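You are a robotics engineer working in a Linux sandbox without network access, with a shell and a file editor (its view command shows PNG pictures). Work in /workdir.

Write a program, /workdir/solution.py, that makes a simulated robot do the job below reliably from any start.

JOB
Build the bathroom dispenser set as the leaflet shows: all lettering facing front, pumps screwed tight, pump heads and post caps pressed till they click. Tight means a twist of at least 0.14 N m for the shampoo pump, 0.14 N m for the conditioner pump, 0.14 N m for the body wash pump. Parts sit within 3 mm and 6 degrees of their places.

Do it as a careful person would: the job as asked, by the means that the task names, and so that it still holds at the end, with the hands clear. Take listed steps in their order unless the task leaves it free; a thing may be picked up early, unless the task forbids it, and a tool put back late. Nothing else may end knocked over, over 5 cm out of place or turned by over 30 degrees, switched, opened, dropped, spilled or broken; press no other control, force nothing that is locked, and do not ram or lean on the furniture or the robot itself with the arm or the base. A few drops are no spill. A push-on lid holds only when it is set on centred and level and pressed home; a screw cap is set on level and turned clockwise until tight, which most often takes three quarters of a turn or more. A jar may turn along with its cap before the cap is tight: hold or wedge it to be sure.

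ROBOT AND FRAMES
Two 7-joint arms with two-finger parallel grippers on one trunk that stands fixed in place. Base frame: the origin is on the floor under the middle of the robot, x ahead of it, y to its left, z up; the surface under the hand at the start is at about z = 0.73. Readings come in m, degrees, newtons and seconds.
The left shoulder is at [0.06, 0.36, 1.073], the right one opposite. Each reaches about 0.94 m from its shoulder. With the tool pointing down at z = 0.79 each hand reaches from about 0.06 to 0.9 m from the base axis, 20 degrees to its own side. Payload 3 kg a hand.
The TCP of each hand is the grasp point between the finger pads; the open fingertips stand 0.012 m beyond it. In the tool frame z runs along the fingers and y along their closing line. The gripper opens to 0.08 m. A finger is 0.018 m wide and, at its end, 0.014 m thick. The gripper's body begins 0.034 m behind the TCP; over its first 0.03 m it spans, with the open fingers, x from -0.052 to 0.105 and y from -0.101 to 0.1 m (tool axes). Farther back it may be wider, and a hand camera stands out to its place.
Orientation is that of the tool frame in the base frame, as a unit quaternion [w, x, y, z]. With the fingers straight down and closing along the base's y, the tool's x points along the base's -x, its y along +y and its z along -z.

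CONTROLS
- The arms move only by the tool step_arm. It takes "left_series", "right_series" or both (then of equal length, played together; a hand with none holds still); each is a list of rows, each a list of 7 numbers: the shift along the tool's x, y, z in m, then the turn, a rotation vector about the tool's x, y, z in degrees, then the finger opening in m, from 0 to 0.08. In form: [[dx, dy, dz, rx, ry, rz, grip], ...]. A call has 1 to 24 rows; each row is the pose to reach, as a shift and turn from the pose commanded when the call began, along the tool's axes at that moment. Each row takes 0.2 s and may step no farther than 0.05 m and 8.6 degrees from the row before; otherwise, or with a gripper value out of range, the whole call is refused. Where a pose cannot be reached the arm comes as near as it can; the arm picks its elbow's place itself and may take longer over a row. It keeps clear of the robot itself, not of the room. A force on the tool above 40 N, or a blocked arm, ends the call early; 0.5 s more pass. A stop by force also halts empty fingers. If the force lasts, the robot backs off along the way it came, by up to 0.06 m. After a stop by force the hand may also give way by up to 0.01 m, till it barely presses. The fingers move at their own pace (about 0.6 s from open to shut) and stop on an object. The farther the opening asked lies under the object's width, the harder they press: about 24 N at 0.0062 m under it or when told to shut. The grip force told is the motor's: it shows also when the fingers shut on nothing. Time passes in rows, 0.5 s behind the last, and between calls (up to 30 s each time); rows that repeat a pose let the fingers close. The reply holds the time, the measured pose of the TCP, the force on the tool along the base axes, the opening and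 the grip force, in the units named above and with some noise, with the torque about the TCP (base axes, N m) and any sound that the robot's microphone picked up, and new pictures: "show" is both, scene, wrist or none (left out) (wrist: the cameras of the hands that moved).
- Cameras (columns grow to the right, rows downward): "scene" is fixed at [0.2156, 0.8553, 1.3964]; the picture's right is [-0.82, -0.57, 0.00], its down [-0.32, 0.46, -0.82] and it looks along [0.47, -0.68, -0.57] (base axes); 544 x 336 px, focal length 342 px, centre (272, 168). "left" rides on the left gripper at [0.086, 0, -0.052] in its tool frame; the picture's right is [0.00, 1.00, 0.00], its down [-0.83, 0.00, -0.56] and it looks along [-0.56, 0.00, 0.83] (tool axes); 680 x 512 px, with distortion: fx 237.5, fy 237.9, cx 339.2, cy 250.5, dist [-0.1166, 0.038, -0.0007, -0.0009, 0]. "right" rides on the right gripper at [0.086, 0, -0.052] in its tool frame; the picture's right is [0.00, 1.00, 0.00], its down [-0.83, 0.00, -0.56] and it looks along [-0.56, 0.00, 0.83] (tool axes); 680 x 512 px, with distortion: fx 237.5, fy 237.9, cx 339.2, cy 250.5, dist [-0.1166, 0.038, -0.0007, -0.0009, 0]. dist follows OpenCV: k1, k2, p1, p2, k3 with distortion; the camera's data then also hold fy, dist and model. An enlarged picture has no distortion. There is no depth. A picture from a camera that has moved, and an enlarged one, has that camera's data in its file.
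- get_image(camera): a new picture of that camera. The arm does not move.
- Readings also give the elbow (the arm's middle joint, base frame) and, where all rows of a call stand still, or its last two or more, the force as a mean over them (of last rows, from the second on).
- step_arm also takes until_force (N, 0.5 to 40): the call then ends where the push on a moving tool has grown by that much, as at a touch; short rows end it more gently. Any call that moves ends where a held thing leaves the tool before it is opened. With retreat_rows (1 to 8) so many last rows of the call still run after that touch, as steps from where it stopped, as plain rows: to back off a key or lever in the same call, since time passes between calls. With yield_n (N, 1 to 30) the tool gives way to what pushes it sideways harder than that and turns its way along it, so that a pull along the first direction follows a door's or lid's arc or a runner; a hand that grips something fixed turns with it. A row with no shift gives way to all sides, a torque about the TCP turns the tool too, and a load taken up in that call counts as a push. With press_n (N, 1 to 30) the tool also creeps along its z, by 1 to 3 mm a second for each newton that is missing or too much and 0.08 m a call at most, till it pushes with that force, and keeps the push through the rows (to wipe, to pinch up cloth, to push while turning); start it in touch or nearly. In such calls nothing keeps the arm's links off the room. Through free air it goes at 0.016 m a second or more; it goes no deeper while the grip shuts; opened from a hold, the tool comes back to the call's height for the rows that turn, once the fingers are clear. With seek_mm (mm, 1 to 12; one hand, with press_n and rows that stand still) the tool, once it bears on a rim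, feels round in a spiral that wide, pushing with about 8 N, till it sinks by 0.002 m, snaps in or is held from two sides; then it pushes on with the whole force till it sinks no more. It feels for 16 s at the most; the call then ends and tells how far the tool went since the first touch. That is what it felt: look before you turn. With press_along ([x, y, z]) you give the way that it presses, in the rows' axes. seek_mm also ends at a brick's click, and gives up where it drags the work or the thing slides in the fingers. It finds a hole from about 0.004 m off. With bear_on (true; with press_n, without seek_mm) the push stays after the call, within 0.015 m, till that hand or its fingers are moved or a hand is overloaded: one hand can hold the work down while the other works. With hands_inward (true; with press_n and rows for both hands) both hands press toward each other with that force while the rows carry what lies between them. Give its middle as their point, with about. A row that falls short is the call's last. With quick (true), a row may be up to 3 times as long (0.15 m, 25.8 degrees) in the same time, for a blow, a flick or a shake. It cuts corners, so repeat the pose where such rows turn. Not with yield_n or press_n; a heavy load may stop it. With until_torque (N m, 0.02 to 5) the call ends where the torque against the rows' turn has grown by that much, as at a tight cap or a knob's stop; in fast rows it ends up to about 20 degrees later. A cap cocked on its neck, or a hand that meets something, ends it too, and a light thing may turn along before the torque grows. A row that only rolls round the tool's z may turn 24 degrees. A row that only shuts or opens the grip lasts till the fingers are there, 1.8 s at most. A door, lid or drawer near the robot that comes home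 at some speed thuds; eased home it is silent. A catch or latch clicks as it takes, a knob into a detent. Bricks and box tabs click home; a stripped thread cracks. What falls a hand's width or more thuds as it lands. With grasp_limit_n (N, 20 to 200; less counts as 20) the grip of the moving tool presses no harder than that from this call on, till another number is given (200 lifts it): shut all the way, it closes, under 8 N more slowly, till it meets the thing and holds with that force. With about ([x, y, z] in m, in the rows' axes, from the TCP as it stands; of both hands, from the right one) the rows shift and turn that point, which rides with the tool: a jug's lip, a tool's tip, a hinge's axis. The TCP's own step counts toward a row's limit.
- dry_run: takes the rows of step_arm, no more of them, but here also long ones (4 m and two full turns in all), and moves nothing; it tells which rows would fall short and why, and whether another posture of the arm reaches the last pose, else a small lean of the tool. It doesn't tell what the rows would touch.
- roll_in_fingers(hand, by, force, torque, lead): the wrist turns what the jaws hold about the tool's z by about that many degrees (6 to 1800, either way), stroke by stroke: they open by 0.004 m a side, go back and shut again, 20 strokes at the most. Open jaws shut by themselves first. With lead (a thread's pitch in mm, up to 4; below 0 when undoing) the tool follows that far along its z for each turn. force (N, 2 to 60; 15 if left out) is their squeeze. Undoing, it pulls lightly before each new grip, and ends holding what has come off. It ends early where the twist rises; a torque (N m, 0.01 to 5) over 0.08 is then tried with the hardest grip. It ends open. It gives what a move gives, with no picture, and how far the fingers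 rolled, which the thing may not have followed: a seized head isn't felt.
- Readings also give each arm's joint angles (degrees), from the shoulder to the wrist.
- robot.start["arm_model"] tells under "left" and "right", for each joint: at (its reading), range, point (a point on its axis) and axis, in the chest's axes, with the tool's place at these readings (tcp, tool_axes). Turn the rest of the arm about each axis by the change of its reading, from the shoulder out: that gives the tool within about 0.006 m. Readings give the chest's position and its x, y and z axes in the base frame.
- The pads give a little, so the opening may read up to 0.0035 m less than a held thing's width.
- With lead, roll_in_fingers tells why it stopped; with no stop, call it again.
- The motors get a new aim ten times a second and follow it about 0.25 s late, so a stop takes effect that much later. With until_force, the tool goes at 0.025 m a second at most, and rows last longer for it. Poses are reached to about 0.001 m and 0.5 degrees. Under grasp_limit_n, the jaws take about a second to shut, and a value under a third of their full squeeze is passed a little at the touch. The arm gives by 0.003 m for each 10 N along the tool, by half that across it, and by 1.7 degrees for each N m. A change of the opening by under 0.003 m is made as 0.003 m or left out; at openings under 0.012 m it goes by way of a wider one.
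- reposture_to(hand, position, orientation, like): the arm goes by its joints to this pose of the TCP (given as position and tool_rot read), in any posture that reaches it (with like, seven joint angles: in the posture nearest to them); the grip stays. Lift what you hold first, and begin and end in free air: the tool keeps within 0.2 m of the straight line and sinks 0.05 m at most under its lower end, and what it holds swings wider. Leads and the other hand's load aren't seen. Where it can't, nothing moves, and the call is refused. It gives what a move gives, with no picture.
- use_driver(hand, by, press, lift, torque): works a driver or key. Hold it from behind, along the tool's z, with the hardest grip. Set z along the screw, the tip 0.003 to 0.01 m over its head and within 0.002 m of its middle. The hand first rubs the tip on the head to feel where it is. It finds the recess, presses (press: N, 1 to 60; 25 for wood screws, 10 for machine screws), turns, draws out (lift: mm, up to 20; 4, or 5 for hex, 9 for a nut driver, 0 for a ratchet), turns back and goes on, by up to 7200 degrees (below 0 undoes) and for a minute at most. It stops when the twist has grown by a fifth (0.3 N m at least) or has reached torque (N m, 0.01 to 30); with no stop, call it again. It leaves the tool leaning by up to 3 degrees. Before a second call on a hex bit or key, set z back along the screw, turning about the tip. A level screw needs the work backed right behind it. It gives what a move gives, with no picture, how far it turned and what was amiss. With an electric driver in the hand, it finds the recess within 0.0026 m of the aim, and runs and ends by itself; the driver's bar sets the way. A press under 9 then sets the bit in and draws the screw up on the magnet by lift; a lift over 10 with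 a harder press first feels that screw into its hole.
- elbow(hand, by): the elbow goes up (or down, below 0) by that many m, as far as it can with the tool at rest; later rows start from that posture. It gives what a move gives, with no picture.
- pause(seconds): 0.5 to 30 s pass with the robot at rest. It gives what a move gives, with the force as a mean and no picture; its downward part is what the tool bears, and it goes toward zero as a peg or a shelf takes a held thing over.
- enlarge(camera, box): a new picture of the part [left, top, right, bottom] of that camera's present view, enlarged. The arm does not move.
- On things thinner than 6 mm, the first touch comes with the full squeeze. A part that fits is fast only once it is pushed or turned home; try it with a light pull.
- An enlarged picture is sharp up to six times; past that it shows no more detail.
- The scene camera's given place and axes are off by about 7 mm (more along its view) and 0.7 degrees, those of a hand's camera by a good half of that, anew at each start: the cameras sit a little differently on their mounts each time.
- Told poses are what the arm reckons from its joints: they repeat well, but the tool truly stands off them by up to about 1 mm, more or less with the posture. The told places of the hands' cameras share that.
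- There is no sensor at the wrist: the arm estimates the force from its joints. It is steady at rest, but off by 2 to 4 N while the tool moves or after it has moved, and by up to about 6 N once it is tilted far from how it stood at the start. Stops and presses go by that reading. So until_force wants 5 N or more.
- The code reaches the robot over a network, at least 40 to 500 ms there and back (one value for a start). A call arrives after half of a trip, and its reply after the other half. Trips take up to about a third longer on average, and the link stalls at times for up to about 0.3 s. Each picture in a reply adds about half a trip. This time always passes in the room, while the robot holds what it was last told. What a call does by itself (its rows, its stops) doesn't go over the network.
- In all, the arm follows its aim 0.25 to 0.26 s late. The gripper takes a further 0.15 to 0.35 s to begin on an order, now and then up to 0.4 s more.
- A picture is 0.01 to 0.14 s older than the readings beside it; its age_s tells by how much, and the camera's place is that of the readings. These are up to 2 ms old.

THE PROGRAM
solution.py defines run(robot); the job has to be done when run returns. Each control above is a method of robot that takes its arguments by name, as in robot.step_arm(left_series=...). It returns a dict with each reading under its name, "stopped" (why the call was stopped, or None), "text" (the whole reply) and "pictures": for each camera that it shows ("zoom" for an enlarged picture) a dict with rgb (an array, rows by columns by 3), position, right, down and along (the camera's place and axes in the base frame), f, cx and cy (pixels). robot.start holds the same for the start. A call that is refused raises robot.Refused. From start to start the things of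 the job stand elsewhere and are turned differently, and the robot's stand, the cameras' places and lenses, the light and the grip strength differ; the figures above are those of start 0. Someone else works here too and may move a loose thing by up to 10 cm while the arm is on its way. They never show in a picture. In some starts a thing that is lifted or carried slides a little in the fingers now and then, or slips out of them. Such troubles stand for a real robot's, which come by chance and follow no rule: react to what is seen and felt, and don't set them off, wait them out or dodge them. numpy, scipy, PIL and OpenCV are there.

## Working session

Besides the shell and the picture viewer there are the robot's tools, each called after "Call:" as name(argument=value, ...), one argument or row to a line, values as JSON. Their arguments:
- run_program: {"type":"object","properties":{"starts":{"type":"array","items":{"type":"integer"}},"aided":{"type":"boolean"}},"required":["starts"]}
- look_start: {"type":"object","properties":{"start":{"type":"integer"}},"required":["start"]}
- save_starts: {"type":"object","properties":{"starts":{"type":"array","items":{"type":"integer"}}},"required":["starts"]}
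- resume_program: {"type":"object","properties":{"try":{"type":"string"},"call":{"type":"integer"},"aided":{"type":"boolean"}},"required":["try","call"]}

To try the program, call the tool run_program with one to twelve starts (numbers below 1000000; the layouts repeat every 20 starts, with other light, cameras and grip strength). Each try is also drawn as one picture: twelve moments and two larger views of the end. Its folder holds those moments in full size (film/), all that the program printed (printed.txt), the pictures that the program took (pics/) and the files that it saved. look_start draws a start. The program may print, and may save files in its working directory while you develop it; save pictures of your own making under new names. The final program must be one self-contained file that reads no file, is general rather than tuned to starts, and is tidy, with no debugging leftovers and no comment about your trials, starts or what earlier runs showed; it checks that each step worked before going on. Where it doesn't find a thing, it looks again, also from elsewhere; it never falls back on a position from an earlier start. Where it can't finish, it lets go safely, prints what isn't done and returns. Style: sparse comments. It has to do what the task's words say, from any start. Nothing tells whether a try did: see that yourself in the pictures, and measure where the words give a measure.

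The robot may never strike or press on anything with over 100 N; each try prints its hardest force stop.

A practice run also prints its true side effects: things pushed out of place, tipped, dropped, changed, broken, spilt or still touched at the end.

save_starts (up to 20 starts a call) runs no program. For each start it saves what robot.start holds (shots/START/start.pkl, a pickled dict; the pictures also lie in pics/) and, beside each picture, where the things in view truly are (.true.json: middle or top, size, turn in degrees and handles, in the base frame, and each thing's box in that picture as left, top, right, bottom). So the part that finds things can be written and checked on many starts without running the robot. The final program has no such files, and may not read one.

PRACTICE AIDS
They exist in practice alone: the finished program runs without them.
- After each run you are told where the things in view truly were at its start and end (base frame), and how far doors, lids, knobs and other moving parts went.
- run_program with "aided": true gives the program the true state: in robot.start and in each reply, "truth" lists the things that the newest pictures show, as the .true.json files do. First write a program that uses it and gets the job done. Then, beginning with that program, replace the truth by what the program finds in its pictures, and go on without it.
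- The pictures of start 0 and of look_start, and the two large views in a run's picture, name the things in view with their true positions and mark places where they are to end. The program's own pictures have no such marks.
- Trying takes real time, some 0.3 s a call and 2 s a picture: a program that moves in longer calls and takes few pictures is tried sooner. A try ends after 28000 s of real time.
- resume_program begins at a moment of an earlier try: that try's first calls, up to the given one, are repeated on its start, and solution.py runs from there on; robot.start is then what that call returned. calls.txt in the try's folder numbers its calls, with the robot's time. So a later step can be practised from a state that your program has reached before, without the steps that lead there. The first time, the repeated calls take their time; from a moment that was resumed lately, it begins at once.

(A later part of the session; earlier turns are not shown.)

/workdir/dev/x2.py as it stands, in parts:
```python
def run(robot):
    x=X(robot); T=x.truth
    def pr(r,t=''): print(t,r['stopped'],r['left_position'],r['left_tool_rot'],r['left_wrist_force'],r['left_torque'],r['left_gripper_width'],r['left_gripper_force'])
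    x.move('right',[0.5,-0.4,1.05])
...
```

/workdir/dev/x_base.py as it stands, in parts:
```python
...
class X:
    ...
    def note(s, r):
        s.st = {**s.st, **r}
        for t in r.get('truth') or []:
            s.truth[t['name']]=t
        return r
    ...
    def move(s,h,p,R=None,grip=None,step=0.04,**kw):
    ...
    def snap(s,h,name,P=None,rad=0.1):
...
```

```bash
cd /workdir/dev; cat > p0_head.py <<'E'
"""Builds the bathroom dispenser set in the order of its leaflet."""
import itertools

import cv2
import numpy as np
from scipy import ndimage
from scipy.spatial.transform import Rotation

MM = 0.001
EX, EY, EZ = np.eye(3)
ZERO = np.zeros(3)


class Trouble(Exception):
    """A step did not work; it may be tried again."""


# ---------------------------------------------------------------- frames

def rot(vec):
    return Rotation.from_rotvec(vec).as_matrix()


def rotvec(R):
    return Rotation.from_matrix(R).as_rotvec()


def frame(p=ZERO, R=None):
    T = np.eye(4)
    T[:3, 3] = p
    if R is not None:
        T[:3, :3] = R
    return T


def mm(x=0.0, y=0.0, z=0.0, yaw=0.0, pitch=0.0):
    """Frame from millimetres and degrees."""
    return frame(np.array([x, y, z]) * MM, rot(EZ * np.radians(yaw)) @ rot(EY * np.radians(pitch)))


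def inv(T):
    return frame(-T[:3, :3].T @ T[:3, 3], T[:3, :3].T)


def apply(T, P):
    return np.asarray(P) @ T[:3, :3].T + T[:3, 3]


def nudged(T, d):
    """T shifted by d[:3] and turned by d[3:] in its own axes."""
    return T @ frame(d[:3], rot(d[3:6]))


def raised(T, dz):
    return frame(EZ * dz) @ T


def yaw_of(T):
    return np.degrees(np.arctan2(T[1, 0], T[0, 0]))


def tilt_of(T):
    return np.degrees(np.arccos(np.clip(T[2, 2], -1, 1)))


def wrap(a, period=360.0):
    return (a + period / 2) % period - period / 2


def unit(v):
    return v / (np.linalg.norm(v, axis=-1, keepdims=True) + 1e-12)


def apart(A, B):
    """Distance (m) and angle (degrees) between two frames."""
    return np.linalg.norm(A[:3, 3] - B[:3, 3]), np.degrees(np.linalg.norm(rotvec(A[:3, :3].T @ B[:3, :3])))


DOWN = frame(R=np.diag([-1.0, 1.0, -1.0]))
E
cat > p1_fit.py <<'E'


# ---------------------------------------------------------------- shapes and their fit to pictures

class Shape:
    """Edges and solids of a part; built in millimetres, kept in metres."""

    def __init__(self, step=3.0):
        self.step = step
        self.rows, self.boxes, self.tubes = [], [], []
        self._table = None

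    def _add(self, P, T, n1, n2, r, weight):
        for row in zip(P, *(np.broadcast_to(v, P.shape) for v in (T, n1, n2))):
            self.rows.append(np.concatenate([row[0] * MM, *row[1:], [r * MM, weight]]))
        return self

    def line(self, a, b, n1=EZ, n2=EZ, r=0.0, weight=1.0):
        a, b = np.array(a, float), np.array(b, float)
        n = max(2, int(round(np.linalg.norm(b - a) / self.step)))
        s = (np.arange(n)[:, None] + 0.8) / (n + 0.6)
        return self._add(a + s * (b - a), unit(b - a), n1, n2, r, weight)

    def ring(self, x, y, z, radius, up=1, out=0, r=0.0, weight=1.0):
        a = np.linspace(0, 2 * np.pi, max(24, int(6.3 * radius / self.step)), endpoint=False)
        e = np.stack([np.cos(a), np.sin(a), 0 * a], 1)
        P = np.array([x, y, z - up * r]) + e * (radius - r)
        return self._add(P, np.cross(EZ, e), EZ * up, e if out else EZ * up, r, weight)

    def window(self, x, y, z, w, d):
        c = [(x - w / 2, y - d / 2, z), (x + w / 2, y - d / 2, z), (x + w / 2, y + d / 2, z), (x - w / 2, y + d / 2, z)]
        for i in range(4):
            self.line(c[i - 1], c[i])
        return self

    def box(self, x, y, z0, z1, w, d, r=0.0, foot=0.0, weight=1.0):
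        c, h = np.array([x, y, (z0 + z1) / 2]), np.array([w, d, z1 - z0]) / 2
        self.boxes.append((c * MM, (h - 0.3 * r - 0.1) * MM))
        for k, si, sj in itertools.product(range(3), (-1, 1), (-1, 1)):
            n1, n2 = np.eye(3)[k - 1] * si, np.eye(3)[k - 2] * sj
            share = weight * (foot if min(n1[2], n2[2]) < 0 else 1.0)
            if share:
                mid, half = c + (n1 + n2) * (h - r), np.eye(3)[k] * (h - r)
                self.line(mid - half, mid + half, n1, n2, r, share)
        return self

    def tube(self, x, y, z0, z1, radius, r=0.0, top=1.0, foot=0.0, weight=1.0):
        self.tubes.append(np.array([x, y, z0 + 0.3 * r + 0.1, z1 - 0.3 * r - 0.1, radius - 0.3 * r - 0.15]) * MM)
        self.line((x, y, z0 + r), (x, y, z1 - r), ZERO, ZERO, radius, weight)
        for z, up, share in ((z1, 1, top), (z0, -1, foot)):
            if share:
                self.ring(x, y, z, radius, up, 1, r, share * weight)
        return self

    def hides(self, P, eye):
        """Which points lie behind a solid as seen from eye (own frame)."""
        D = eye - P
        D = np.where(np.abs(D) < 1e-9, 1e-9, D)
        hit = np.zeros(len(P), bool)
        for c, h in self.boxes:
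            a, b = (c - h - P) / D, (c + h - P) / D
            hit |= np.maximum(np.minimum(a, b).max(1), 0) < np.minimum(np.maximum(a, b).min(1), 1)
        for x, y, z0, z1, radius in self.tubes:
            Q = P[:, :2] - (x, y)
            dd, qd = (D[:, :2] ** 2).sum(1), (Q * D[:, :2]).sum(1)
            root = np.sqrt(np.maximum(qd ** 2 - dd * ((Q ** 2).sum(1) - radius ** 2), 0))
            a, b = (z0 - P[:, 2]) / D[:, 2], (z1 - P[:, 2]) / D[:, 2]
            near = np.maximum(np.maximum((-qd - root) / dd, np.minimum(a, b)), 0)
            hit |= near < np.minimum(np.minimum((-qd + root) / dd, np.maximum(a, b)), 1)
        return hit

    def outline(self, eye):
        """Points, tangents and weights of the edges that show from eye (own frame)."""
        if self._table is None:
            self._table = np.array(self.rows)
        E = self._table
        P, T, n1, n2, r, w = E[:, :3], E[:, 3:6], E[:, 6:9], E[:, 9:12], E[:, 12:13], E[:, 13]
        ray = unit(eye - P)
        side = unit(np.cross(T, ray))
        steep = np.abs((T * ray).sum(1)) < 0.97
        sharp = (r[:, 0] == 0) & (np.maximum((n1 * ray).sum(1), (n2 * ray).sum(1)) > 0.05)
        keep = [(P, sharp)]
        for s in (side, -side):
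            keep.append((P + r * s, (r[:, 0] > 0) & (np.minimum((s * n1).sum(1), (s * n2).sum(1)) > -1e-6)))
        index = np.concatenate([np.nonzero(k & steep)[0] for _, k in keep])
        Q = np.concatenate([q[k & steep] for q, k in keep])
        seen = ~self.hides(Q, eye)
        return Q[seen], T[index][seen], w[index][seen]


class Lens:
    """What a hand camera's true mount and focal length differ by from the told ones."""
    SPREAD = np.array([3e-3] * 3 + [6e-3] * 3 + [2e-3])

    def __init__(self):
        self.error = np.zeros(7)


class View:
    """An undistorted picture with its camera."""

    def __init__(self, pic, lens, blockers=()):
        self.rgb, self.lens, self.blockers = pic['rgb'], lens, list(blockers)
        self.f, self.centre = float(pic['f']), np.array([pic['cx'], pic['cy']], float)
        u, _, vt = np.linalg.svd(np.array([pic['right'], pic['down'], pic['along']], float).T)
        self.told = frame(pic['position'], u @ vt)
        self.size = np.array(self.rgb.shape[1::-1])
        self._blurs = {}

    def tone(self, blur=0.8):
        if blur not in self._blurs:
            self._blurs[blur] = cv2.GaussianBlur(np.log(self.rgb.astype(np.float32) + 14), (0, 0), blur)
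        return self._blurs[blur]

    def pose(self, error=None):
        return nudged(self.told, self.lens.error if error is None else error)

    def eye(self):
        return self.pose()[:3, 3]

    def project(self, P, error=None):
        error = self.lens.error if error is None else error
        Q = apply(inv(self.pose(error)), P)
        return self.centre + self.f * (1 + error[6]) * Q[..., :2] / np.maximum(Q[..., 2:], 1e-3)

    def scale(self, P):
        """Pixels to the metre at P."""
        return self.f / max(apply(inv(self.pose()), P)[2], 0.02)

    def shows(self, P, margin=3):
        uv = self.project(P)
        ok = ((uv > margin) & (uv < self.size - 1 - margin)).all(-1)
        for shape, T in self.blockers:
            ok &= ~shape.hides(apply(inv(T), P), apply(inv(T), self.eye()))
        return ok

    def edges(self, shape, T, others=()):
        """The shape's visible edge points: own frame, pixels, pixel normals, weights."""
        eye = self.eye()
        Q, D, w = shape.outline(apply(inv(T), eye))
        P = apply(T, Q)
        ok = self.shows(P)
        for other, O in others:
            ok &= ~other.hides(apply(inv(O), P), apply(inv(O), eye))
        uv = self.project(P[ok])
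        along = unit(self.project(apply(T, Q[ok] + 1e-4 * D[ok])) - uv)
        return Q[ok], uv, along[:, ::-1] * (1, -1), w[ok]


def sample(img, uv):
    flat = np.asarray(uv, np.float32).reshape(-1, 2)
    padded = np.resize(flat, (len(flat) // 1024 + 1, 1024, 2))
    out = cv2.remap(img, padded, None, cv2.INTER_LINEAR, borderMode=cv2.BORDER_REPLICATE)
    return out.reshape((-1,) + img.shape[2:])[:len(flat)].reshape(np.shape(uv)[:-1] + img.shape[2:])


def contrast(view, uv, normal, reach, blur=0.8):
    """Edge strength across each point, a value for each pixel from -reach to reach."""
    d = np.arange(-reach - 1, reach + 2)[None, :, None] * normal[:, None]
    along = (normal[:, ::-1] * (1, -1))[:, None]
    strip = sum(sample(view.tone(blur), uv[:, None] + d + k * along) for k in (-1.5, 0, 1.5)) / 3
    return np.sqrt((((strip[:, 2:] - strip[:, :-2]) / 2) ** 2).mean(-1))


def find_edges(view, uv, normal, reach):
    """Offsets (px) of the likeliest edges along the normals, and the trust in each."""
    n = int(np.ceil(reach)) + 1
    g = contrast(view, uv, normal, n)
    d = np.arange(-n + 1, n)
    mid = g[:, 1:-1]
    peak = (mid >= g[:, :-2]) & (mid > g[:, 2:])
    merit = peak * mid / (mid + 0.06) * np.exp(-0.5 * (d / (0.7 * reach)) ** 2)
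    k, i = merit.argmax(1), np.arange(len(uv))
    a, b, c = g[i, k], g[i, k + 1], g[i, k + 2]
    offset = d[k] + np.clip(0.5 * (c - a) / np.maximum(2 * b - a - c, 1e-6), -0.5, 0.5)
    return offset, peak[i, k] * b ** 2 / (b ** 2 + 0.03 ** 2)


FLAT = (1, 1, 0, 0, 0, 1)


def fit(shape, T, views, free=FLAT, reach=(3, 2, 1.2, 0.8, 0.6), others=(), lenses=()):
    """Refines the pose T on the views' edges. free holds the spread of each degree of
    freedom (m, rad; 0 fixes it). The lenses given are refined too. Returns the pose and
    the share of the outline that was found."""
    spread = np.concatenate([np.array(free, float)] + [Lens.SPREAD] * len(lenses))
    active = np.nonzero(spread)[0]
    x = np.concatenate([np.zeros(6)] + [lens.error for lens in lenses])
    T0, share = T, 0.0

    def error_of(view, x):
        k = [i for i, lens in enumerate(lenses) if lens is view.lens]
        return x[6 + 7 * k[0]:13 + 7 * k[0]] if k else None

    for span in reach:
        found, total = [], 0.0
        for view in views:
            Q, uv, normal, w = view.edges(shape, T, others)
            if len(Q):
                px = max(1.5, span * MM * view.scale(T[:3, 3]))
                offset, trust = find_edges(view, uv, normal, px)
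                found.append((view, Q, uv + offset[:, None] * normal, normal, w * trust, px))
                total += w.sum()
        if not found:
            return T, 0.0

        def misses(x):
            pose = nudged(T0, x)
            return np.concatenate([((v.project(apply(pose, Q), error_of(v, x)) - goal) * n).sum(1)
                                   for v, Q, goal, n, _, _ in found])

        weight = np.concatenate([f[4] for f in found])
        width = np.concatenate([np.full(len(f[1]), 0.4 * f[5]) for f in found])
        e = misses(x)
        J = np.stack([(misses(x + 1e-6 * np.eye(len(x))[i]) - e) / 1e-6 for i in active], 1)
        step = np.zeros(len(active))
        for _ in range(6):
            W = weight / (1 + ((e + J @ step) / width) ** 2) ** 2 / (4 * width) ** 2
            H = J.T @ (J * W[:, None]) + np.diag(spread[active] ** -2)
            step = -np.linalg.solve(H, J.T @ (W * e) + x[active] / spread[active] ** 2)
        x[active] += step
        T = nudged(T0, x)
        for i, lens in enumerate(lenses):
            lens.error = x[6 + 7 * i:13 + 7 * i].copy()
        share = (weight * (np.abs(e + J @ step) < 2 * width)).sum() / total
    return T, share


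def search(shape, poses, views, span, step, others=(), keep=1):
    """Best poses among those given, each shifted level by up to span (mm). Returns (score, pose) pairs."""
    ticks = np.arange(-int(span / step), int(span / step) + 1) * step * MM
    shifts = np.array([(x, y, 0) for x in ticks for y in ticks])
    slopes = []
    for view in views:
        blur = round(max(0.8, 0.45 * step * MM * view.scale(poses[0][:3, 3])), 1)
        tone = view.tone(blur)
        gx, gy = (cv2.Sobel(tone, -1, *k, ksize=1) * (blur + 0.6) / 2.8 for k in ((1, 0), (0, 1)))
        tensor = np.stack([(gx * gx).mean(2), 2 * (gx * gy).mean(2), (gy * gy).mean(2)], -1)
        slopes.append(tensor / (tensor[..., :1] + tensor[..., 2:] + 0.03 ** 2))
    ranked = []
    for T in poses:
        score, total = np.zeros(len(shifts)), 1e-9
        for view, slope in zip(views, slopes):
            Q, _, n, w = view.edges(shape, T, others)
            some = slice(None, None, len(Q) // 200 + 1)
            Q, n, w = Q[some], n[some], w[some]
            if len(Q):
                uv = view.project(apply(T, Q)[None] + shifts[:, None])
                cos2 = np.stack([n[:, 0] ** 2 - n[:, 1] ** 2, 2 * n[:, 0] * n[:, 1], n[:, 1] ** 2 - n[:, 0] ** 2], 1)
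                score += np.einsum('spk,pk->s', sample(slope, uv), cos2 * w[:, None])
                total += w.sum()
        ranked.append((score.max() / total, frame(shifts[score.argmax()]) @ T))
    return sorted(ranked, key=lambda pair: -pair[0])[:keep]
E
cat > dv.py <<'E'
import pickle,glob,os,sys
for f in sorted(glob.glob('/workdir/dev/p[0-9]*_*.py')): exec(compile(open(f).read(),f,'exec'))
from PIL import Image
def LV(path,lens):
    p=pickle.load(open(path,'rb')); v=View(p,lens); v.pic=p; return v
def draw(view,items,scale=1,others=()):
    im=cv2.resize(view.rgb,None,fx=scale,fy=scale,interpolation=cv2.INTER_CUBIC)
    im=(255*(im/255.)**0.7).astype(np.uint8)
    for shape,T in items:
        Q,uv,n,w=view.edges(shape,T,others)
        for p in uv: cv2.circle(im,tuple(np.round(((p+.5)*scale-.5)*16).astype(int)),12,(255,0,0),-1,cv2.LINE_AA,4)
    return im
def sheet(name,ims,cols=2,rot=True):
    h=max(i.shape[0] for i in ims);w=max(i.shape[1] for i in ims)
    M=np.zeros((-(-len(ims)//cols)*h,cols*w,3),np.uint8)
    for k,i in enumerate(ims): M[k//cols*h:k//cols*h+i.shape[0],k%cols*w:k%cols*w+i.shape[1]]=i[::-1,::-1] if rot else i
    Image.fromarray(M).save(f'/workdir/pics/{name}.png')
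def show(T): return f"({T[0,3]*1000:.2f} {T[1,3]*1000:.2f} {T[2,3]*1000:.2f} yaw {yaw_of(T):.2f} tilt {tilt_of(T):.2f})"
def dims(make,par,sets,names=None,iters=6,reach=0.8,verbose=True,free=FLAT,lenses=(),refit=True):
    """sets: list of [T,views]; optimise shape dims"""
    par=dict(par); names=names or list(par)
    for it in range(iters):
        sh=make(**par)
        rows=[];Js=[];Ws=[]
        shs={k:make(**{**par,k:par[k]+1e-3}) for k in names}
        for S in sets:
            if refit: S[0],q=fit(sh,S[0],S[1],free=free,reach=(reach,reach),lenses=lenses)
            T=S[0]
            for v in S[1]:
                Q,uv,n,w=v.edges(sh,T)
                if not len(Q): continue
                px=max(1.5,reach*MM*v.scale(T[:3,3]))
                off,tr=find_edges(v,uv,n,px)
                J=[]
                for k in names:
                    Q2,uv2,_,_=v.edges(shs[k],T)
                    if len(Q2)!=len(Q) or np.abs(Q2-Q).max()>1e-5:
                        from scipy.spatial import cKDTree
                        d,i=cKDTree(Q2).query(Q); uv2=np.where(d[:,None]<1e-5,uv2[i],uv)
                    J.append(((uv2-uv)*n).sum(1)/1e-3)
                Js.append(np.array(J).T);rows.append(off);Ws.append(np.c_[w*tr,np.full(len(w),px*.4)])
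        J=np.vstack(Js);e=np.concatenate(rows);W0=np.vstack(Ws);d=np.zeros(len(names))
        for _ in range(8):
            W=W0[:,0]/(1+((e-J@d)/W0[:,1])**2)**2
            d=np.linalg.solve(J.T@(J*W[:,None])+0.3*np.eye(len(d)),J.T@(W*e))
        for k,x in zip(names,d): par[k]+=x
    if verbose: print({k:round(float(v),2) for k,v in par.items()},'rms',np.sqrt((W*(e-J@d)**2).sum()/W.sum()).round(3))
    return par
E
cat > t2.py <<'E'
from dv import *
import time
def stand(bh=8,br=1.5,ky=15,kw=182,kd=58,kh=33,pw=50.4,pitch=62,ry=-43,rw=183,rd=10,rh=17,sw=52,sd=5.4,px=107,pr=6,ph=108,nr=4,nh=128):
    s=Shape(4).box(0,0,0,bh,240,100,br,foot=.3).box(0,ky,bh,kh,kw,kd).box(0,ry,bh,rh,rw,rd)
    for i in (-1,0,1): s.window(i*pitch,ky,kh,pw,pw).window(i*pitch,ry,rh,sw,sd)
    for i in (-1,1): s.tube(i*px,ky,bh,ph,pr).tube(i*px,ky,ph,nh,nr,1.)
    return s
if __name__=='__main__':
    import inspect
    par={k:v.default for k,v in inspect.signature(stand).parameters.items()}
    L=Lens(); V=[LV(f'../runs/004_start0/stand{i}.pkl',L) for i in range(7)]
    sh=stand(); T0=mm(662,17,730,-174)
    Ts=[]
    for v in V:
        t=time.time()
        sc,T=search(sh,[T0@mm(yaw=a) for a in(-1.5,0,1.5)],[v],10,1.5)[0]
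        T2,q=fit(sh,T,[v],free=(1,1,.01,.01,.01,1))
        print(round(sc,2),show(T),show(T2),round(q,2),round(time.time()-t,2))
    T,q=fit(sh,T0,V,free=(1,1,0,0,0,1),lenses=[L],reach=(8,6,5,4,3,3,2,2,1.2,1,.8))
    print(show(T),q,L.error*1000)
    S=[[T,V]]
    par=dims(stand,par,S,lenses=[L],reach=1.2,iters=4)
    par=dims(stand,par,S,lenses=[L],reach=.7,iters=8,free=(1,1,1,0,0,1))
    sh=stand(**par);T=S[0][0];print(show(T),L.error*1000)
    for v in V:
        T2,q=fit(sh,T,[v],free=(1,1,1,0,0,1),reach=(1,.7,.5)); print(show(T2),round(q,2))
    sheet('a',[draw(v,[(sh,T)]) for v in [V[2],V[3],V[0],V[6]]])
    pickle.dump(L.error,open('L0.pkl','wb'))
E
time python3 t2.py
```

```text
0.68 (659.00 15.50 730.00 yaw -174.00 tilt 0.00) (658.07 15.29 733.76 yaw -173.68 tilt 0.10) 0.75 0.15
0.67 (657.50 15.50 730.00 yaw -174.00 tilt 0.00) (657.17 16.60 732.79 yaw -173.85 tilt 0.30) 0.78 0.11
0.67 (660.50 17.00 730.00 yaw -174.00 tilt 0.00) (660.65 17.74 731.41 yaw -173.72 tilt 0.30) 0.6 0.11
0.69 (660.50 17.00 730.00 yaw -174.00 tilt 0.00) (659.30 17.62 734.52 yaw -173.76 tilt 0.14) 0.76 0.11
0.67 (662.00 18.50 730.00 yaw -174.00 tilt 0.00) (661.03 18.83 734.71 yaw -173.62 tilt 0.24) 0.78 0.11
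0.77 (659.00 15.50 730.00 yaw -174.00 tilt 0.00) (659.20 15.78 730.15 yaw -173.85 tilt 0.13) 0.68 0.11
0.74 (659.00 15.50 730.00 yaw -174.00 tilt 0.00) (658.77 16.05 731.41 yaw -173.57 tilt 0.28) 0.73 0.11
(660.48 16.40 730.00 yaw -173.89 tilt 0.00) 0.6154346850080261 [ 1.14452034  0.41449713  4.83636083  3.28313842 -1.09580713  3.2405849
  0.15034754]
{'bh': 9.91, 'br': 3.33, 'ky': 14.68, 'kw': 182.82, 'kd': 57.89, 'kh': 33.76, 'pw': 50.17, 'pitch': 62.45, 'ry': -42.82, 'rw': 182.27, 'rd': 11.03, 'rh': 17.77, 'sw': 52.29, 'sd': 5.39, 'px': 106.93, 'pr': 5.81, 'ph': 107.92, 'nr': 3.65, 'nh': 126.96} rms 0.426
{'bh': 9.81, 'br': 3.06, 'ky': 14.73, 'kw': 183.14, 'kd': 57.96, 'kh': 33.74, 'pw': 50.16, 'pitch': 62.54, 'ry': -42.84, 'rw': 182.3, 'rd': 11.0, 'rh': 17.62, 'sw': 52.41, 'sd': 5.49, 'px': 107.07, 'pr': 5.8, 'ph': 107.93, 'nr': 3.62, 'nh': 127.01} rms 0.31
(660.60 16.42 730.00 yaw -173.78 tilt 0.00) [ 1.15903773 -0.2639397   4.21597535  0.72600648 -0.77516311  1.2529579
  0.15408783]
(660.43 15.68 730.01 yaw -173.76 tilt 0.00) 0.7
(659.58 16.16 729.19 yaw -173.90 tilt 0.00) 0.82
(660.65 16.57 730.17 yaw -173.75 tilt 0.00) 0.79
(660.44 16.34 730.19 yaw -173.80 tilt 0.00) 0.82
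(660.58 16.53 730.21 yaw -173.65 tilt 0.00) 0.85
(660.69 16.72 728.38 yaw -173.85 tilt 0.00) 0.75
(661.69 16.10 728.83 yaw -173.73 tilt 0.00) 0.84
real	0m10.755s
user	0m11.517s
sys	0m0.304s
```

View /workdir/pics/a.png

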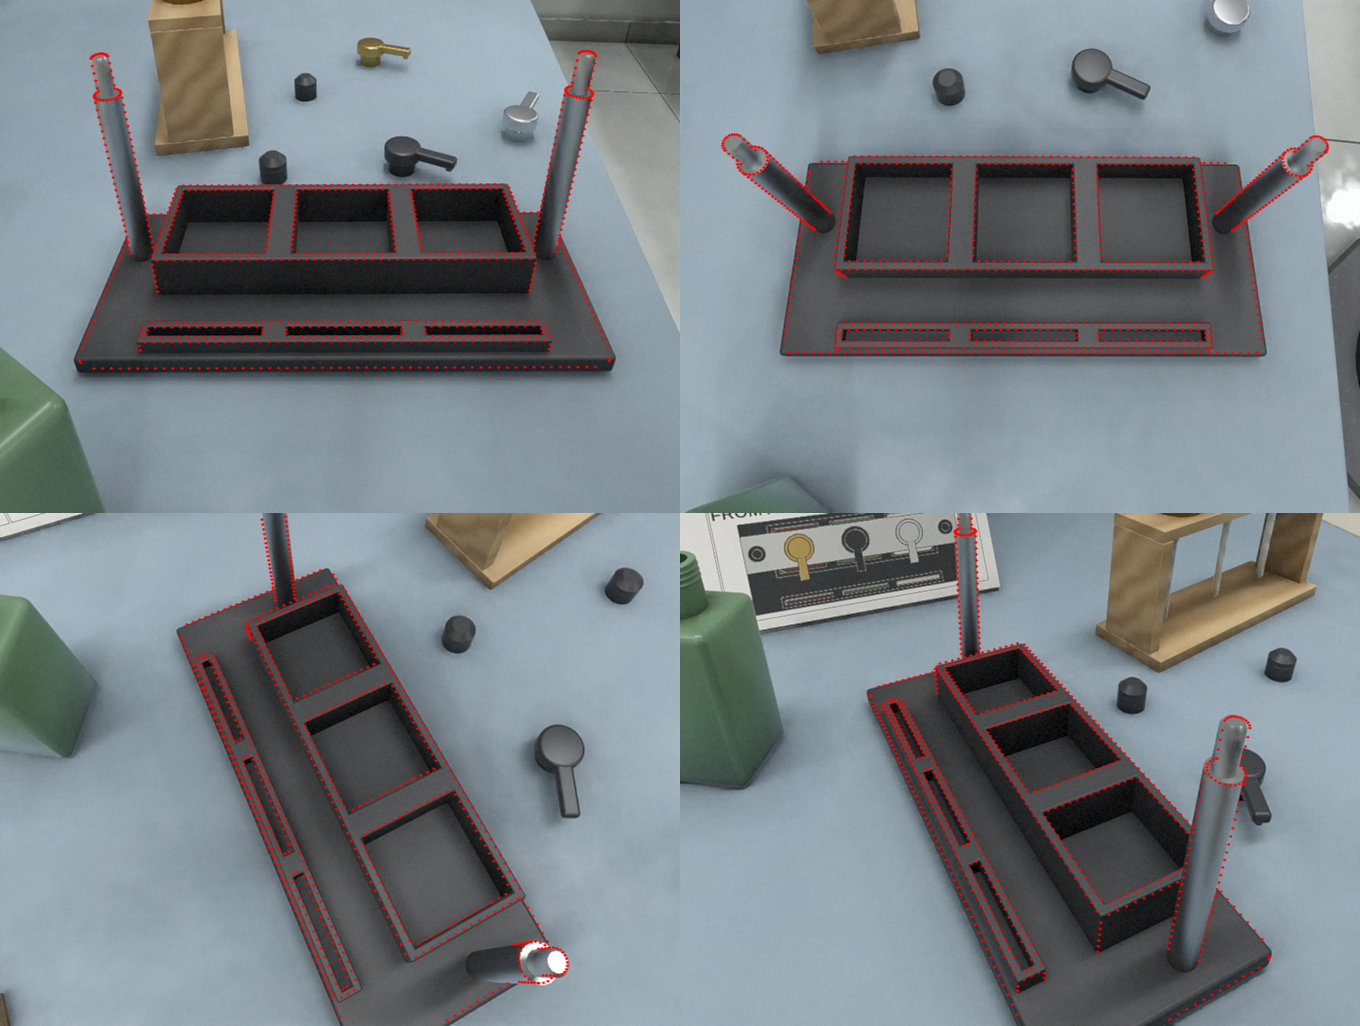

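```bash
cd /workdir/dev; cat > t3.py <<'E'
from dv import *
from t2 import stand
from scipy.optimize import least_squares
par={'bh': 10, 'br': 1.5, 'ky': 14.73, 'kw': 183.14, 'kd': 57.96, 'kh': 34, 'pw': 50.16, 'pitch': 62.54, 'ry': -42.84, 'rw': 182.3, 'rd': 11.0, 'rh': 18, 'sw': 52.41, 'sd': 5.49, 'px': 107.07, 'pr': 5.8, 'ph': 108, 'nr': 3.62, 'nh': 128}
L=Lens(); L.error=pickle.load(open('L0.pkl','rb')); L.error[6]=0
V=[LV(f'../runs/004_start0/stand{i}.pkl',L) for i in range(7)]
sh=stand(**par); F=(1,1,1,1,1,1)
S=[[fit(sh,mm(660.6,16.4,730,-173.8),[v],free=F,reach=(2,2,1.5,1))[0],[v]] for v in V]
names=[k for k in par if k!='nh']
par=dims(stand,par,S,names,reach=1.0,iters=8,free=F)
par=dims(stand,par,S,names,reach=.6,iters=15,free=F)
sh=stand(**par)
for T,vs in S: print(show(T),fit(sh,T,vs,free=F,reach=(.6,))[1].round(2),vs[0].pic['joints'])
rel=[inv(vs[0].pose())@T for T,vs in S]
def res(x):
    O=nudged(mm(662,17,730,-174),x[6:])
    out=[]
    for (T,vs),r in zip(S,rel):
        D=inv(O)@nudged(vs[0].told,x[:6])@r
        out.append(np.r_[D[:3,3]*1000,rotvec(D[:3,:3])*300])
    return np.array(out).ravel()
r=least_squares(res,np.zeros(12)); print(np.round(r.x*1000,2)); print(np.round(r.fun.reshape(-1,6),2)); print(show(nudged(mm(662,17,730,-174),r.x[6:])))
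for T,vs in S:
    v=vs[0]; f0=v.f; out=[]
    for k in (0.99,0.995,1,1.005,1.01):
        v.f=f0*k; T2,q=fit(sh,T,vs,free=F,reach=(2,1.5,1,.6,.6))
        Q,uv,n,w=v.edges(sh,T2); o,t=find_edges(v,uv,n,2); out.append(np.round((t*np.minimum(o**2,.5)).sum()/t.sum(),3))
    v.f=f0; print(out)
E
time python3 t3.py
```

```text
{'bh': 9.98, 'br': -0.77, 'ky': 14.78, 'kw': 183.28, 'kd': 57.98, 'kh': 33.93, 'pw': 50.44, 'pitch': 62.54, 'ry': -42.83, 'rw': 182.39, 'rd': 10.96, 'rh': 17.79, 'sw': 52.24, 'sd': 5.58, 'px': 107.04, 'pr': 5.9, 'ph': 108.12, 'nr': 3.87, 'nh': 128.0} rms 0.277
{'bh': 9.98, 'br': -0.77, 'ky': 14.76, 'kw': 183.36, 'kd': 57.99, 'kh': 34.04, 'pw': 50.33, 'pitch': 62.56, 'ry': -42.84, 'rw': 182.28, 'rd': 10.94, 'rh': 17.8, 'sw': 52.23, 'sd': 5.61, 'px': 107.04, 'pr': 5.89, 'ph': 108.16, 'nr': 3.91, 'nh': 128.0} rms 0.234
(659.30 15.48 729.42 yaw -173.75 tilt 0.40) 0.9 [20.6, 30.1, 11.4, 85.1, -5.0, 70.5, 12.7]
(659.07 16.15 728.88 yaw -174.00 tilt 0.42) 0.9 [15.9, 23.2, 15.0, 97.7, -6.8, 59.8, -12.3]
(660.66 16.55 729.86 yaw -173.95 tilt 0.21) 0.83 [-10.7, 18.2, 27.7, 116.7, 23.5, 39.7, -85.9]
(660.43 16.26 729.61 yaw -173.82 tilt 0.13) 0.86 [20.1, 35.5, 16.6, 77.1, -17.2, 76.3, -44.2]
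(660.77 16.54 730.01 yaw -173.63 tilt 0.14) 0.9 [6.6, 32.4, 25.8, 85.8, -15.0, 64.8, -95.0]
(661.11 17.11 726.95 yaw -174.02 tilt 0.21) 0.83 [27.1, 25.1, 5.7, 93.8, -2.7, 61.4, 53.3]
(661.23 16.09 728.69 yaw -173.83 tilt 0.39) 0.87 [25.1, 4.0, 5.2, 139.8, -22.6, 12.1, 31.4]
[ 1.59 -0.03  3.24 -0.79 -1.97  4.31  1.52  0.41  0.15  1.69 -1.71 -0.57]
[[ 0.99  0.67  0.36  0.31 -0.96  0.48]
 [ 1.18  0.04 -0.15 -0.57 -1.22 -0.77]
 [-0.45 -0.45  0.76  0.04  0.02 -0.37]
 [-0.16  0.5   0.54  0.58  0.32  0.12]
 [-0.34  0.21  0.98  0.64  0.63  1.15]
 [-0.72 -0.93 -2.08 -0.76  1.98 -0.92]
 [-0.49 -0.04 -0.42 -0.24 -0.77  0.3 ]]
(660.53 16.43 730.15 yaw -174.03 tilt 0.14)
[np.float64(0.13), np.float64(0.129), np.float64(0.129), np.float64(0.134), np.float64(0.141)]
[np.float64(0.13), np.float64(0.128), np.float64(0.126), np.float64(0.129), np.float64(0.135)]
[np.float64(0.143), np.float64(0.141), np.float64(0.141), np.float64(0.144), np.float64(0.148)]
[np.float64(0.158), np.float64(0.154), np.float64(0.152), np.float64(0.15), np.float64(0.147)]
[np.float64(0.116), np.float64(0.114), np.float64(0.119), np.float64(0.13), np.float64(0.142)]
[np.float64(0.189), np.float64(0.181), np.float64(0.178), np.float64(0.176), np.float64(0.176)]
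[np.float64(0.154), np.float64(0.153), np.float64(0.152), np.float64(0.153), np.float64(0.16)]
real	0m13.614s
user	0m15.700s
sys	0m0.136s
```

```bash
cd /workdir/dev; python3 - <<'E'
s=open('p1_fit.py').read()
s=s.replace("""            self._blurs[blur] = cv2.GaussianBlur(np.log(self.rgb.astype(np.float32) + 14), (0, 0), blur)
""","""            self._blurs[blur] = cv2.GaussianBlur(self.rgb.astype(np.float32), (0, 0), blur)
""")
s=s.replace('''def contrast(view, uv, normal, reach, blur=0.8):
    """Edge strength across each point, a value for each pixel from -reach to reach."""
    d = np.arange(-reach - 1, reach + 2)[None, :, None] * normal[:, None]
    along = (normal[:, ::-1] * (1, -1))[:, None]
    strip = sum(sample(view.tone(blur), uv[:, None] + d + k * along) for k in (-1.5, 0, 1.5)) / 3
    return np.sqrt((((strip[:, 2:] - strip[:, :-2]) / 2) ** 2).mean(-1))


''','')
s=s.replace("""    g = contrast(view, uv, normal, n)
    d = np.arange(-n + 1, n)
    mid = g[:, 1:-1]
    peak = (mid >= g[:, :-2]) & (mid > g[:, 2:])
    merit = peak * mid / (mid + 0.06) * np.exp(-0.5 * (d / (0.7 * reach)) ** 2)
""","""    across = uv[:, None] + np.arange(-n - 1, n + 2)[None, :, None] * normal[:, None]
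    along = (normal[:, ::-1] * (1, -1))[:, None]
    strip = sum(sample(view.tone(), across + k * along) for k in (-1.5, 0, 1.5)) / 3
    g = np.sqrt((((strip[:, 2:] - strip[:, :-2]) / 2) ** 2).mean(-1))
    d = np.arange(-n + 1, n)
    mid = g[:, 1:-1]
    strength = ((mid >= g[:, :-2]) & (mid > g[:, 2:])) * mid / (strip[:, 2:-2].mean(-1) + 14)
    merit = strength / (strength + 0.06) * np.exp(-0.5 * (d / (0.7 * reach)) ** 2)
""")
s=s.replace("return offset, peak[i, k] * b ** 2 / (b ** 2 + 0.03 ** 2)","return offset, strength[i, k] ** 2 / (strength[i, k] ** 2 + 0.03 ** 2)")
s=s.replace("        tone = view.tone(blur)\n","        tone = np.log(view.tone(blur) + 14)\n")
open('p1_fit.py','w').write(s)
E
cat > t4.py <<'E'
from dv import *
import inspect
def P(f): return {k:v.default for k,v in inspect.signature(f).parameters.items()}
L=Lens(); L.error=np.array([1.59,-0.03,3.24,-.79,-1.97,4.31,0])*1e-3
R=Lens()
D='../runs/004_start0/'
F=(1,1,1,.01,.01,1)
ims=[]
def go(make,T0,names,lens,span=8,keys=None,free=F):
    par=P(make); sh=make(**par); S=[]
    for n in names:
        v=LV(D+n+'.pkl',lens)
        sc,T=search(sh,[T0],[v],span,1)[0]
        T,q=fit(sh,T,[v],free=free,reach=(3,3,2,2,1.5)); S.append([T,[v]])
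    par=dims(make,par,S,keys,reach=1.2,iters=5,free=free,verbose=False)
    par=dims(make,par,S,keys,reach=.5,iters=8,free=free)
    sh=make(**par)
    for T,vs in S: print('  ',show(T)); ims.append(draw(vs[0],[(sh,T)]))
def bottle(h=97,r=3,nr=12,ir=8.5):
    return Shape(3).box(0,0,0,h,48,48,r).tube(0,0,h,122,nr,.5).ring(0,0,122,ir)
go(bottle,mm(559,572,730,22),['b0','b1','b2'],L)
def bar(pitch=62.5,hr=13.5,px=107,pr=5.):
    s=Shape(4).box(0,0,0,8,240,40,foot=.5)
    for i in(-1,0,1): s.ring(i*pitch,0,8,hr)
    for i in(-1,1): s.ring(i*px,0,8,pr)
    return s
go(bar,mm(723,380,742,-77),['bar0','bar1'],L)
def prack(l=222,w=26,h=14,g=6,pitch=82):
    s=Shape(4)
    for i in (-1,1): s.box(0,i*(w+g)/4,0,h,l,(w-g)/2,foot=.3)
    for i in(-1,0,1): s.box(i*pitch,0,4,32,50,4)
    return s
go(prack,mm(592,309,730,-83),['pl0','pl1','pl2'],L)
sheet('a',[cv2.resize(i,None,fx=.8,fy=.8,interpolation=cv2.INTER_AREA) for i in ims],3); ims.clear()
def pumps(l=184,w=48,h=100,t=8,ch=116,sr=4,pitch=58,z0=16,tr=2.5,bw=50,bh=8):
    s=Shape(3).box(0,0,h-t,h,l,w,foot=1).box(0,0,0,bh,l,bw)
    for i in(-1,0,1): s.tube(i*pitch,0,h,ch,16,1,foot=1).tube(i*pitch,0,ch,137,sr,1).tube(i*pitch,0,z0,h-t,tr,1,foot=1)
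    return s
go(pumps,mm(798,-193,730,-73),['p0','p1'],R)
def head(z0=9,r=1.5,sr=9,sw=9,s0=11.5,s1=19):
    return Shape(2).tube(0,0,z0,20,12,r,foot=1).tube(0,0,0,z0,sr,top=0,foot=.5).box(0,-23,s0,s1,sw,26,1.,foot=1)
go(head,mm(652,-248,730,-107)@mm(0,12),['h1','h2'],R)
def cap(h=15,tr=5,H=19):
    return Shape(1.5).tube(0,0,0,h,9,foot=.5).ring(0,0,H,tr)
go(cap,mm(712,-186,730),['c0','p1'],R,free=(1,1,1,0,0,0))
sheet('b',[cv2.resize(i,None,fx=.8,fy=.8,interpolation=cv2.INTER_AREA) for i in ims],3)
E
time python3 t4.py
```

```text
{'h': 94.42, 'r': 1.91, 'nr': 12.18, 'ir': 8.51} rms 0.227
   (559.56 574.30 728.16 yaw 22.10 tilt 0.34)
   (557.02 574.65 728.00 yaw 22.07 tilt 0.26)
   (557.55 572.75 729.73 yaw 22.04 tilt 0.27)
{'pitch': 62.66, 'hr': 13.14, 'px': 107.1, 'pr': 4.81} rms 0.19
   (721.53 380.70 740.10 yaw -76.70 tilt 0.27)
   (723.07 380.13 740.21 yaw -76.76 tilt 0.58)
{'l': 222.74, 'w': 26.18, 'h': 12.44, 'g': 5.16, 'pitch': 82.39} rms 0.231
   (591.64 306.17 733.21 yaw -83.18 tilt 0.13)
   (589.61 310.67 729.08 yaw -82.82 tilt 1.20)
   (591.17 309.14 730.09 yaw -83.49 tilt 0.30)
{'l': 183.74, 'w': 48.02, 'h': 100.14, 't': 7.43, 'ch': 116.12, 'sr': 3.81, 'pitch': 58.3, 'z0': 16.34, 'tr': 2.6, 'bw': 49.71, 'bh': 8.02} rms 0.218
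   (800.76 -192.74 727.20 yaw -73.22 tilt 0.60)
   (799.39 -194.13 732.54 yaw -73.33 tilt 0.33)
{'z0': 9.6, 'r': 2.06, 'sr': 8.81, 'sw': 8.87, 's0': 11.94, 's1': 19.06} rms 0.271
   (664.07 -252.04 724.51 yaw -106.42 tilt 0.05)
   (665.36 -249.86 727.44 yaw -106.39 tilt 0.11)
{'h': 15.05, 'tr': 5.0, 'H': 19.09} rms 0.305
   (714.34 -185.01 727.64 yaw 0.00 tilt 0.00)
   (711.67 -186.21 726.44 yaw 0.00 tilt 0.00)
real	0m9.178s
user	0m8.964s
sys	0m0.327s
```

View /workdir/pics/a.png

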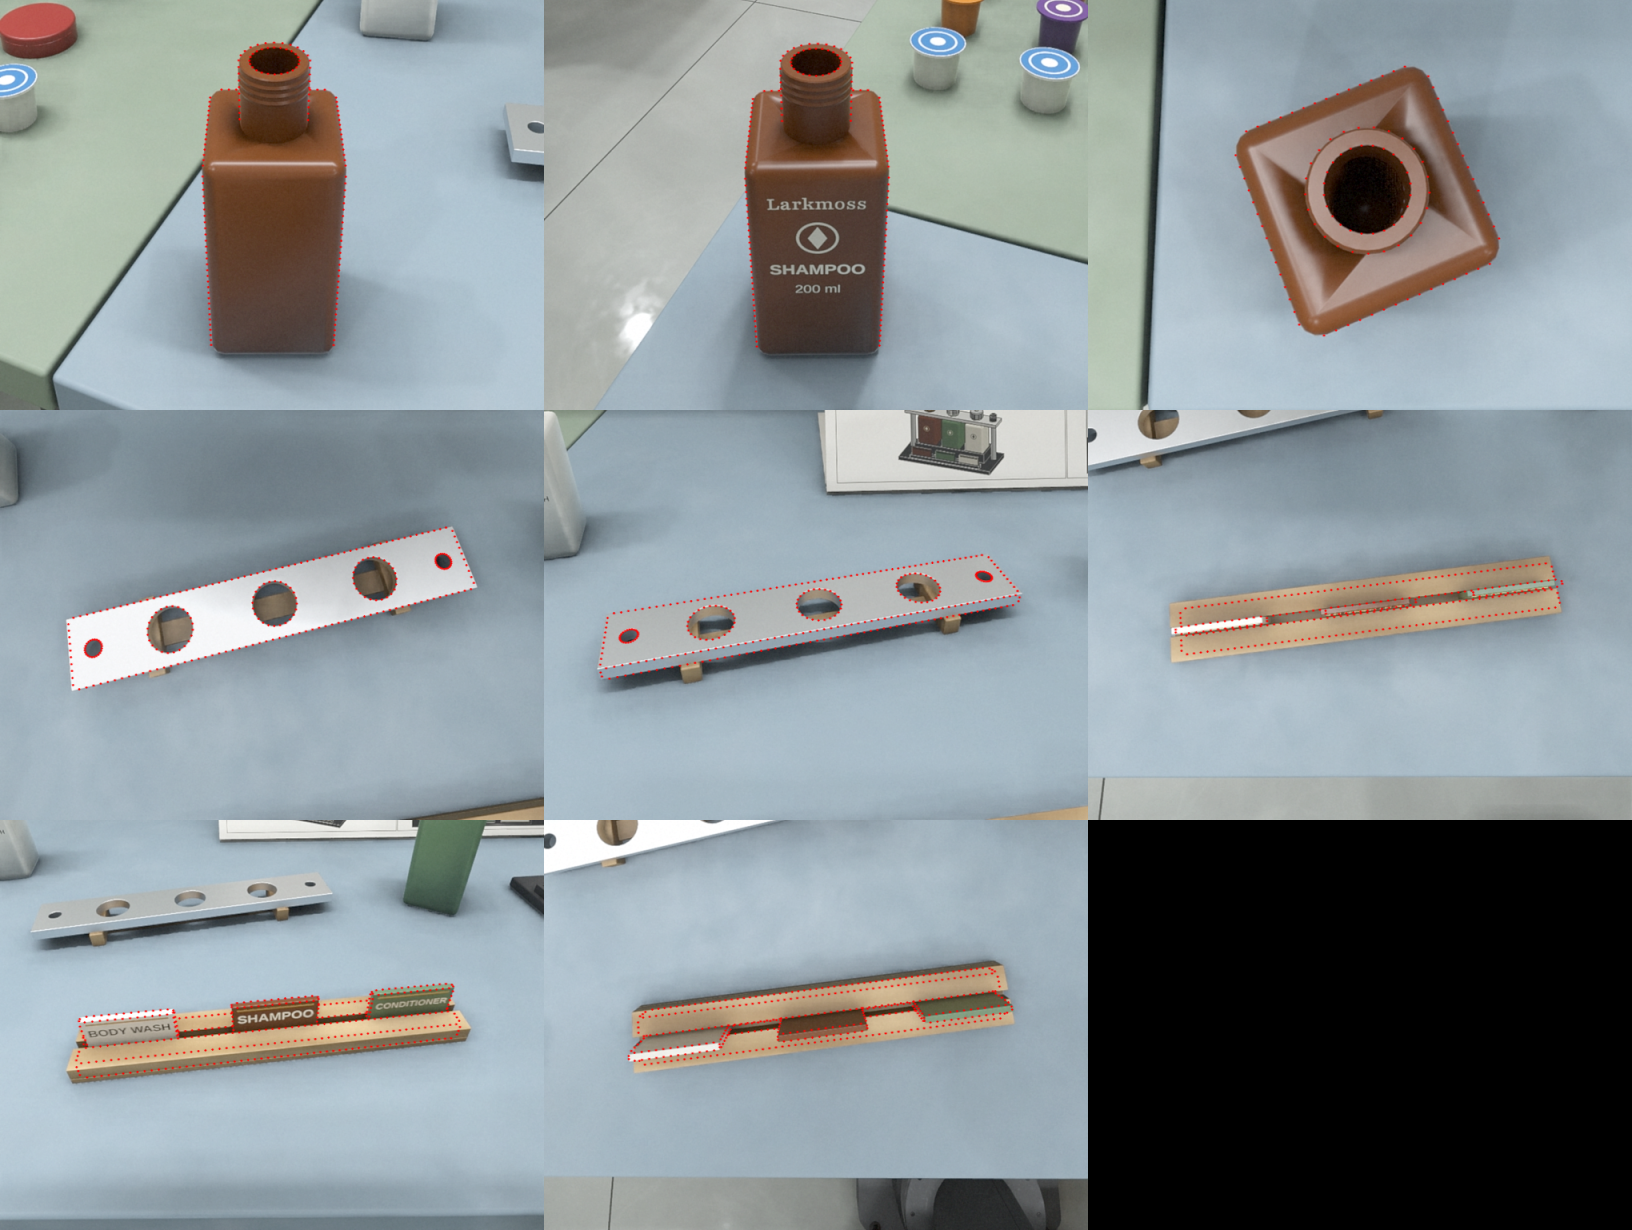

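View /workdir/pics/b.png

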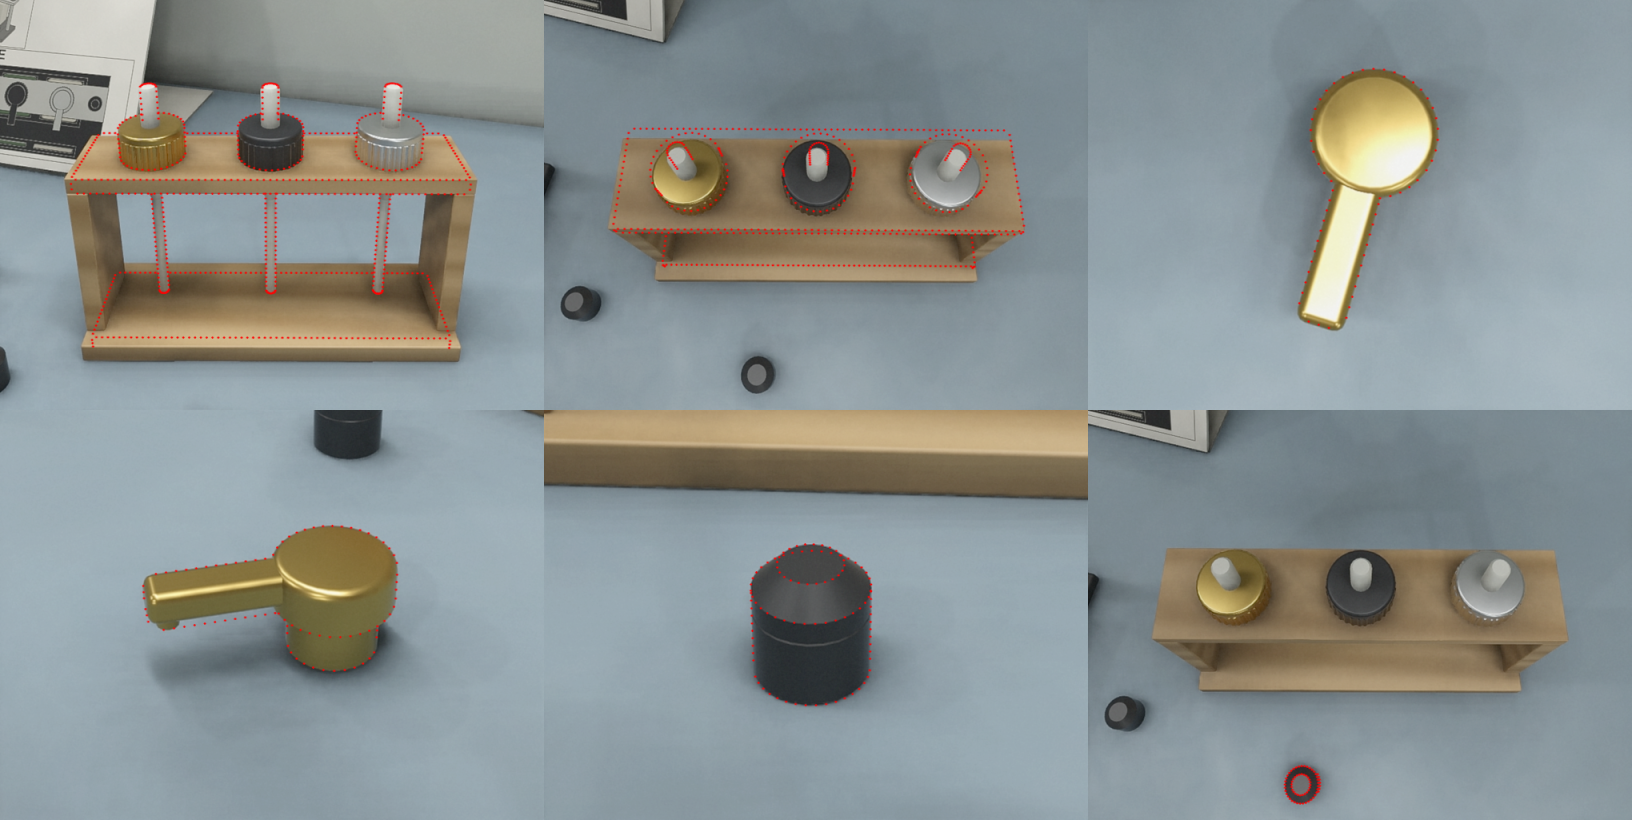

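```bash
cd /workdir/dev; cat > x3.py <<'E'
def run(robot):
    x=X(robot); T=x.truth
    x.move('right',[0.55,-0.4,1.05])
    S=np.array([0.662,0.017,0.76])
    x.view('left',S,-84,0,0.22)
    for i in range(3):
        x.snap('left',f'rep{i}',S,0.14); print(x.st['time_s'])
        x.note(robot.pause(seconds=0.5)); print(x.pose('left')[0])
    p,R=x.pose('left')
    k=0
    for d in ([0.03,0,0],[0,0,0],[-0.03,0,0],[0,0,0],[0,0.03,0],[0,0,0],[0,0,0.05],[0,0,0]):
        x.move('left',p+d,R); x.note(robot.pause(seconds=0.5))
        e=[]
        for j in range(4):
            e.append((np.round((x.pose('left')[0]-p-d)*1000,1).tolist(),np.round(np.linalg.norm(Rot.from_matrix(x.pose('left')[1].T@R).as_rotvec(degrees=True)),2)))
            if j==0: x.snap('left',f'tr{k}',S,0.14); k+=1
            if j<3: x.move('left',p+d,R)
        print(d,*e)
    for j,yaw in enumerate((-174,-130,-40,6,50)):
        x.view('left',S,yaw,0,0.22); x.note(robot.pause(seconds=0.5)); x.snap('left',f'yw{j}',S,0.14)
    x.view('left',S,-20,0,0.25)
    r=robot.enlarge(camera='left',box=[100,290,580,470]); pickle.dump(dict(r['pictures']['zoom'],tool=x.pose('left')),open('fing.pkl','wb'))
    r=robot.enlarge(camera='left',box=[0,0,680,512]); pickle.dump(dict(r['pictures']['zoom'],tool=x.pose('left')),open('whole.pkl','wb')); print({k:v for k,v in r['pictures']['zoom'].items() if k!='rgb'})
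    for rows in ([[0,0,0,0,0,170,.08]],[[-0.3,0,0,0,0,0,.08]],[[0,0,0.05,0,0,0,.08]],[[0,0,0,0,0,-170,.08]]):
        r=robot.dry_run(left_series=rows); print({k:v for k,v in r.items() if k!='text'},r['text'])
    r=robot.reposture_to(hand='left',position=[0.5,0.3,1.0],orientation=[0,0,1,0],like=[8,5,0,120,0,55,8]); print({k:v for k,v in r.items() if k!='text'})
E
cat x_base.py x3.py > ../solution.py
```

```text
(no output)
```

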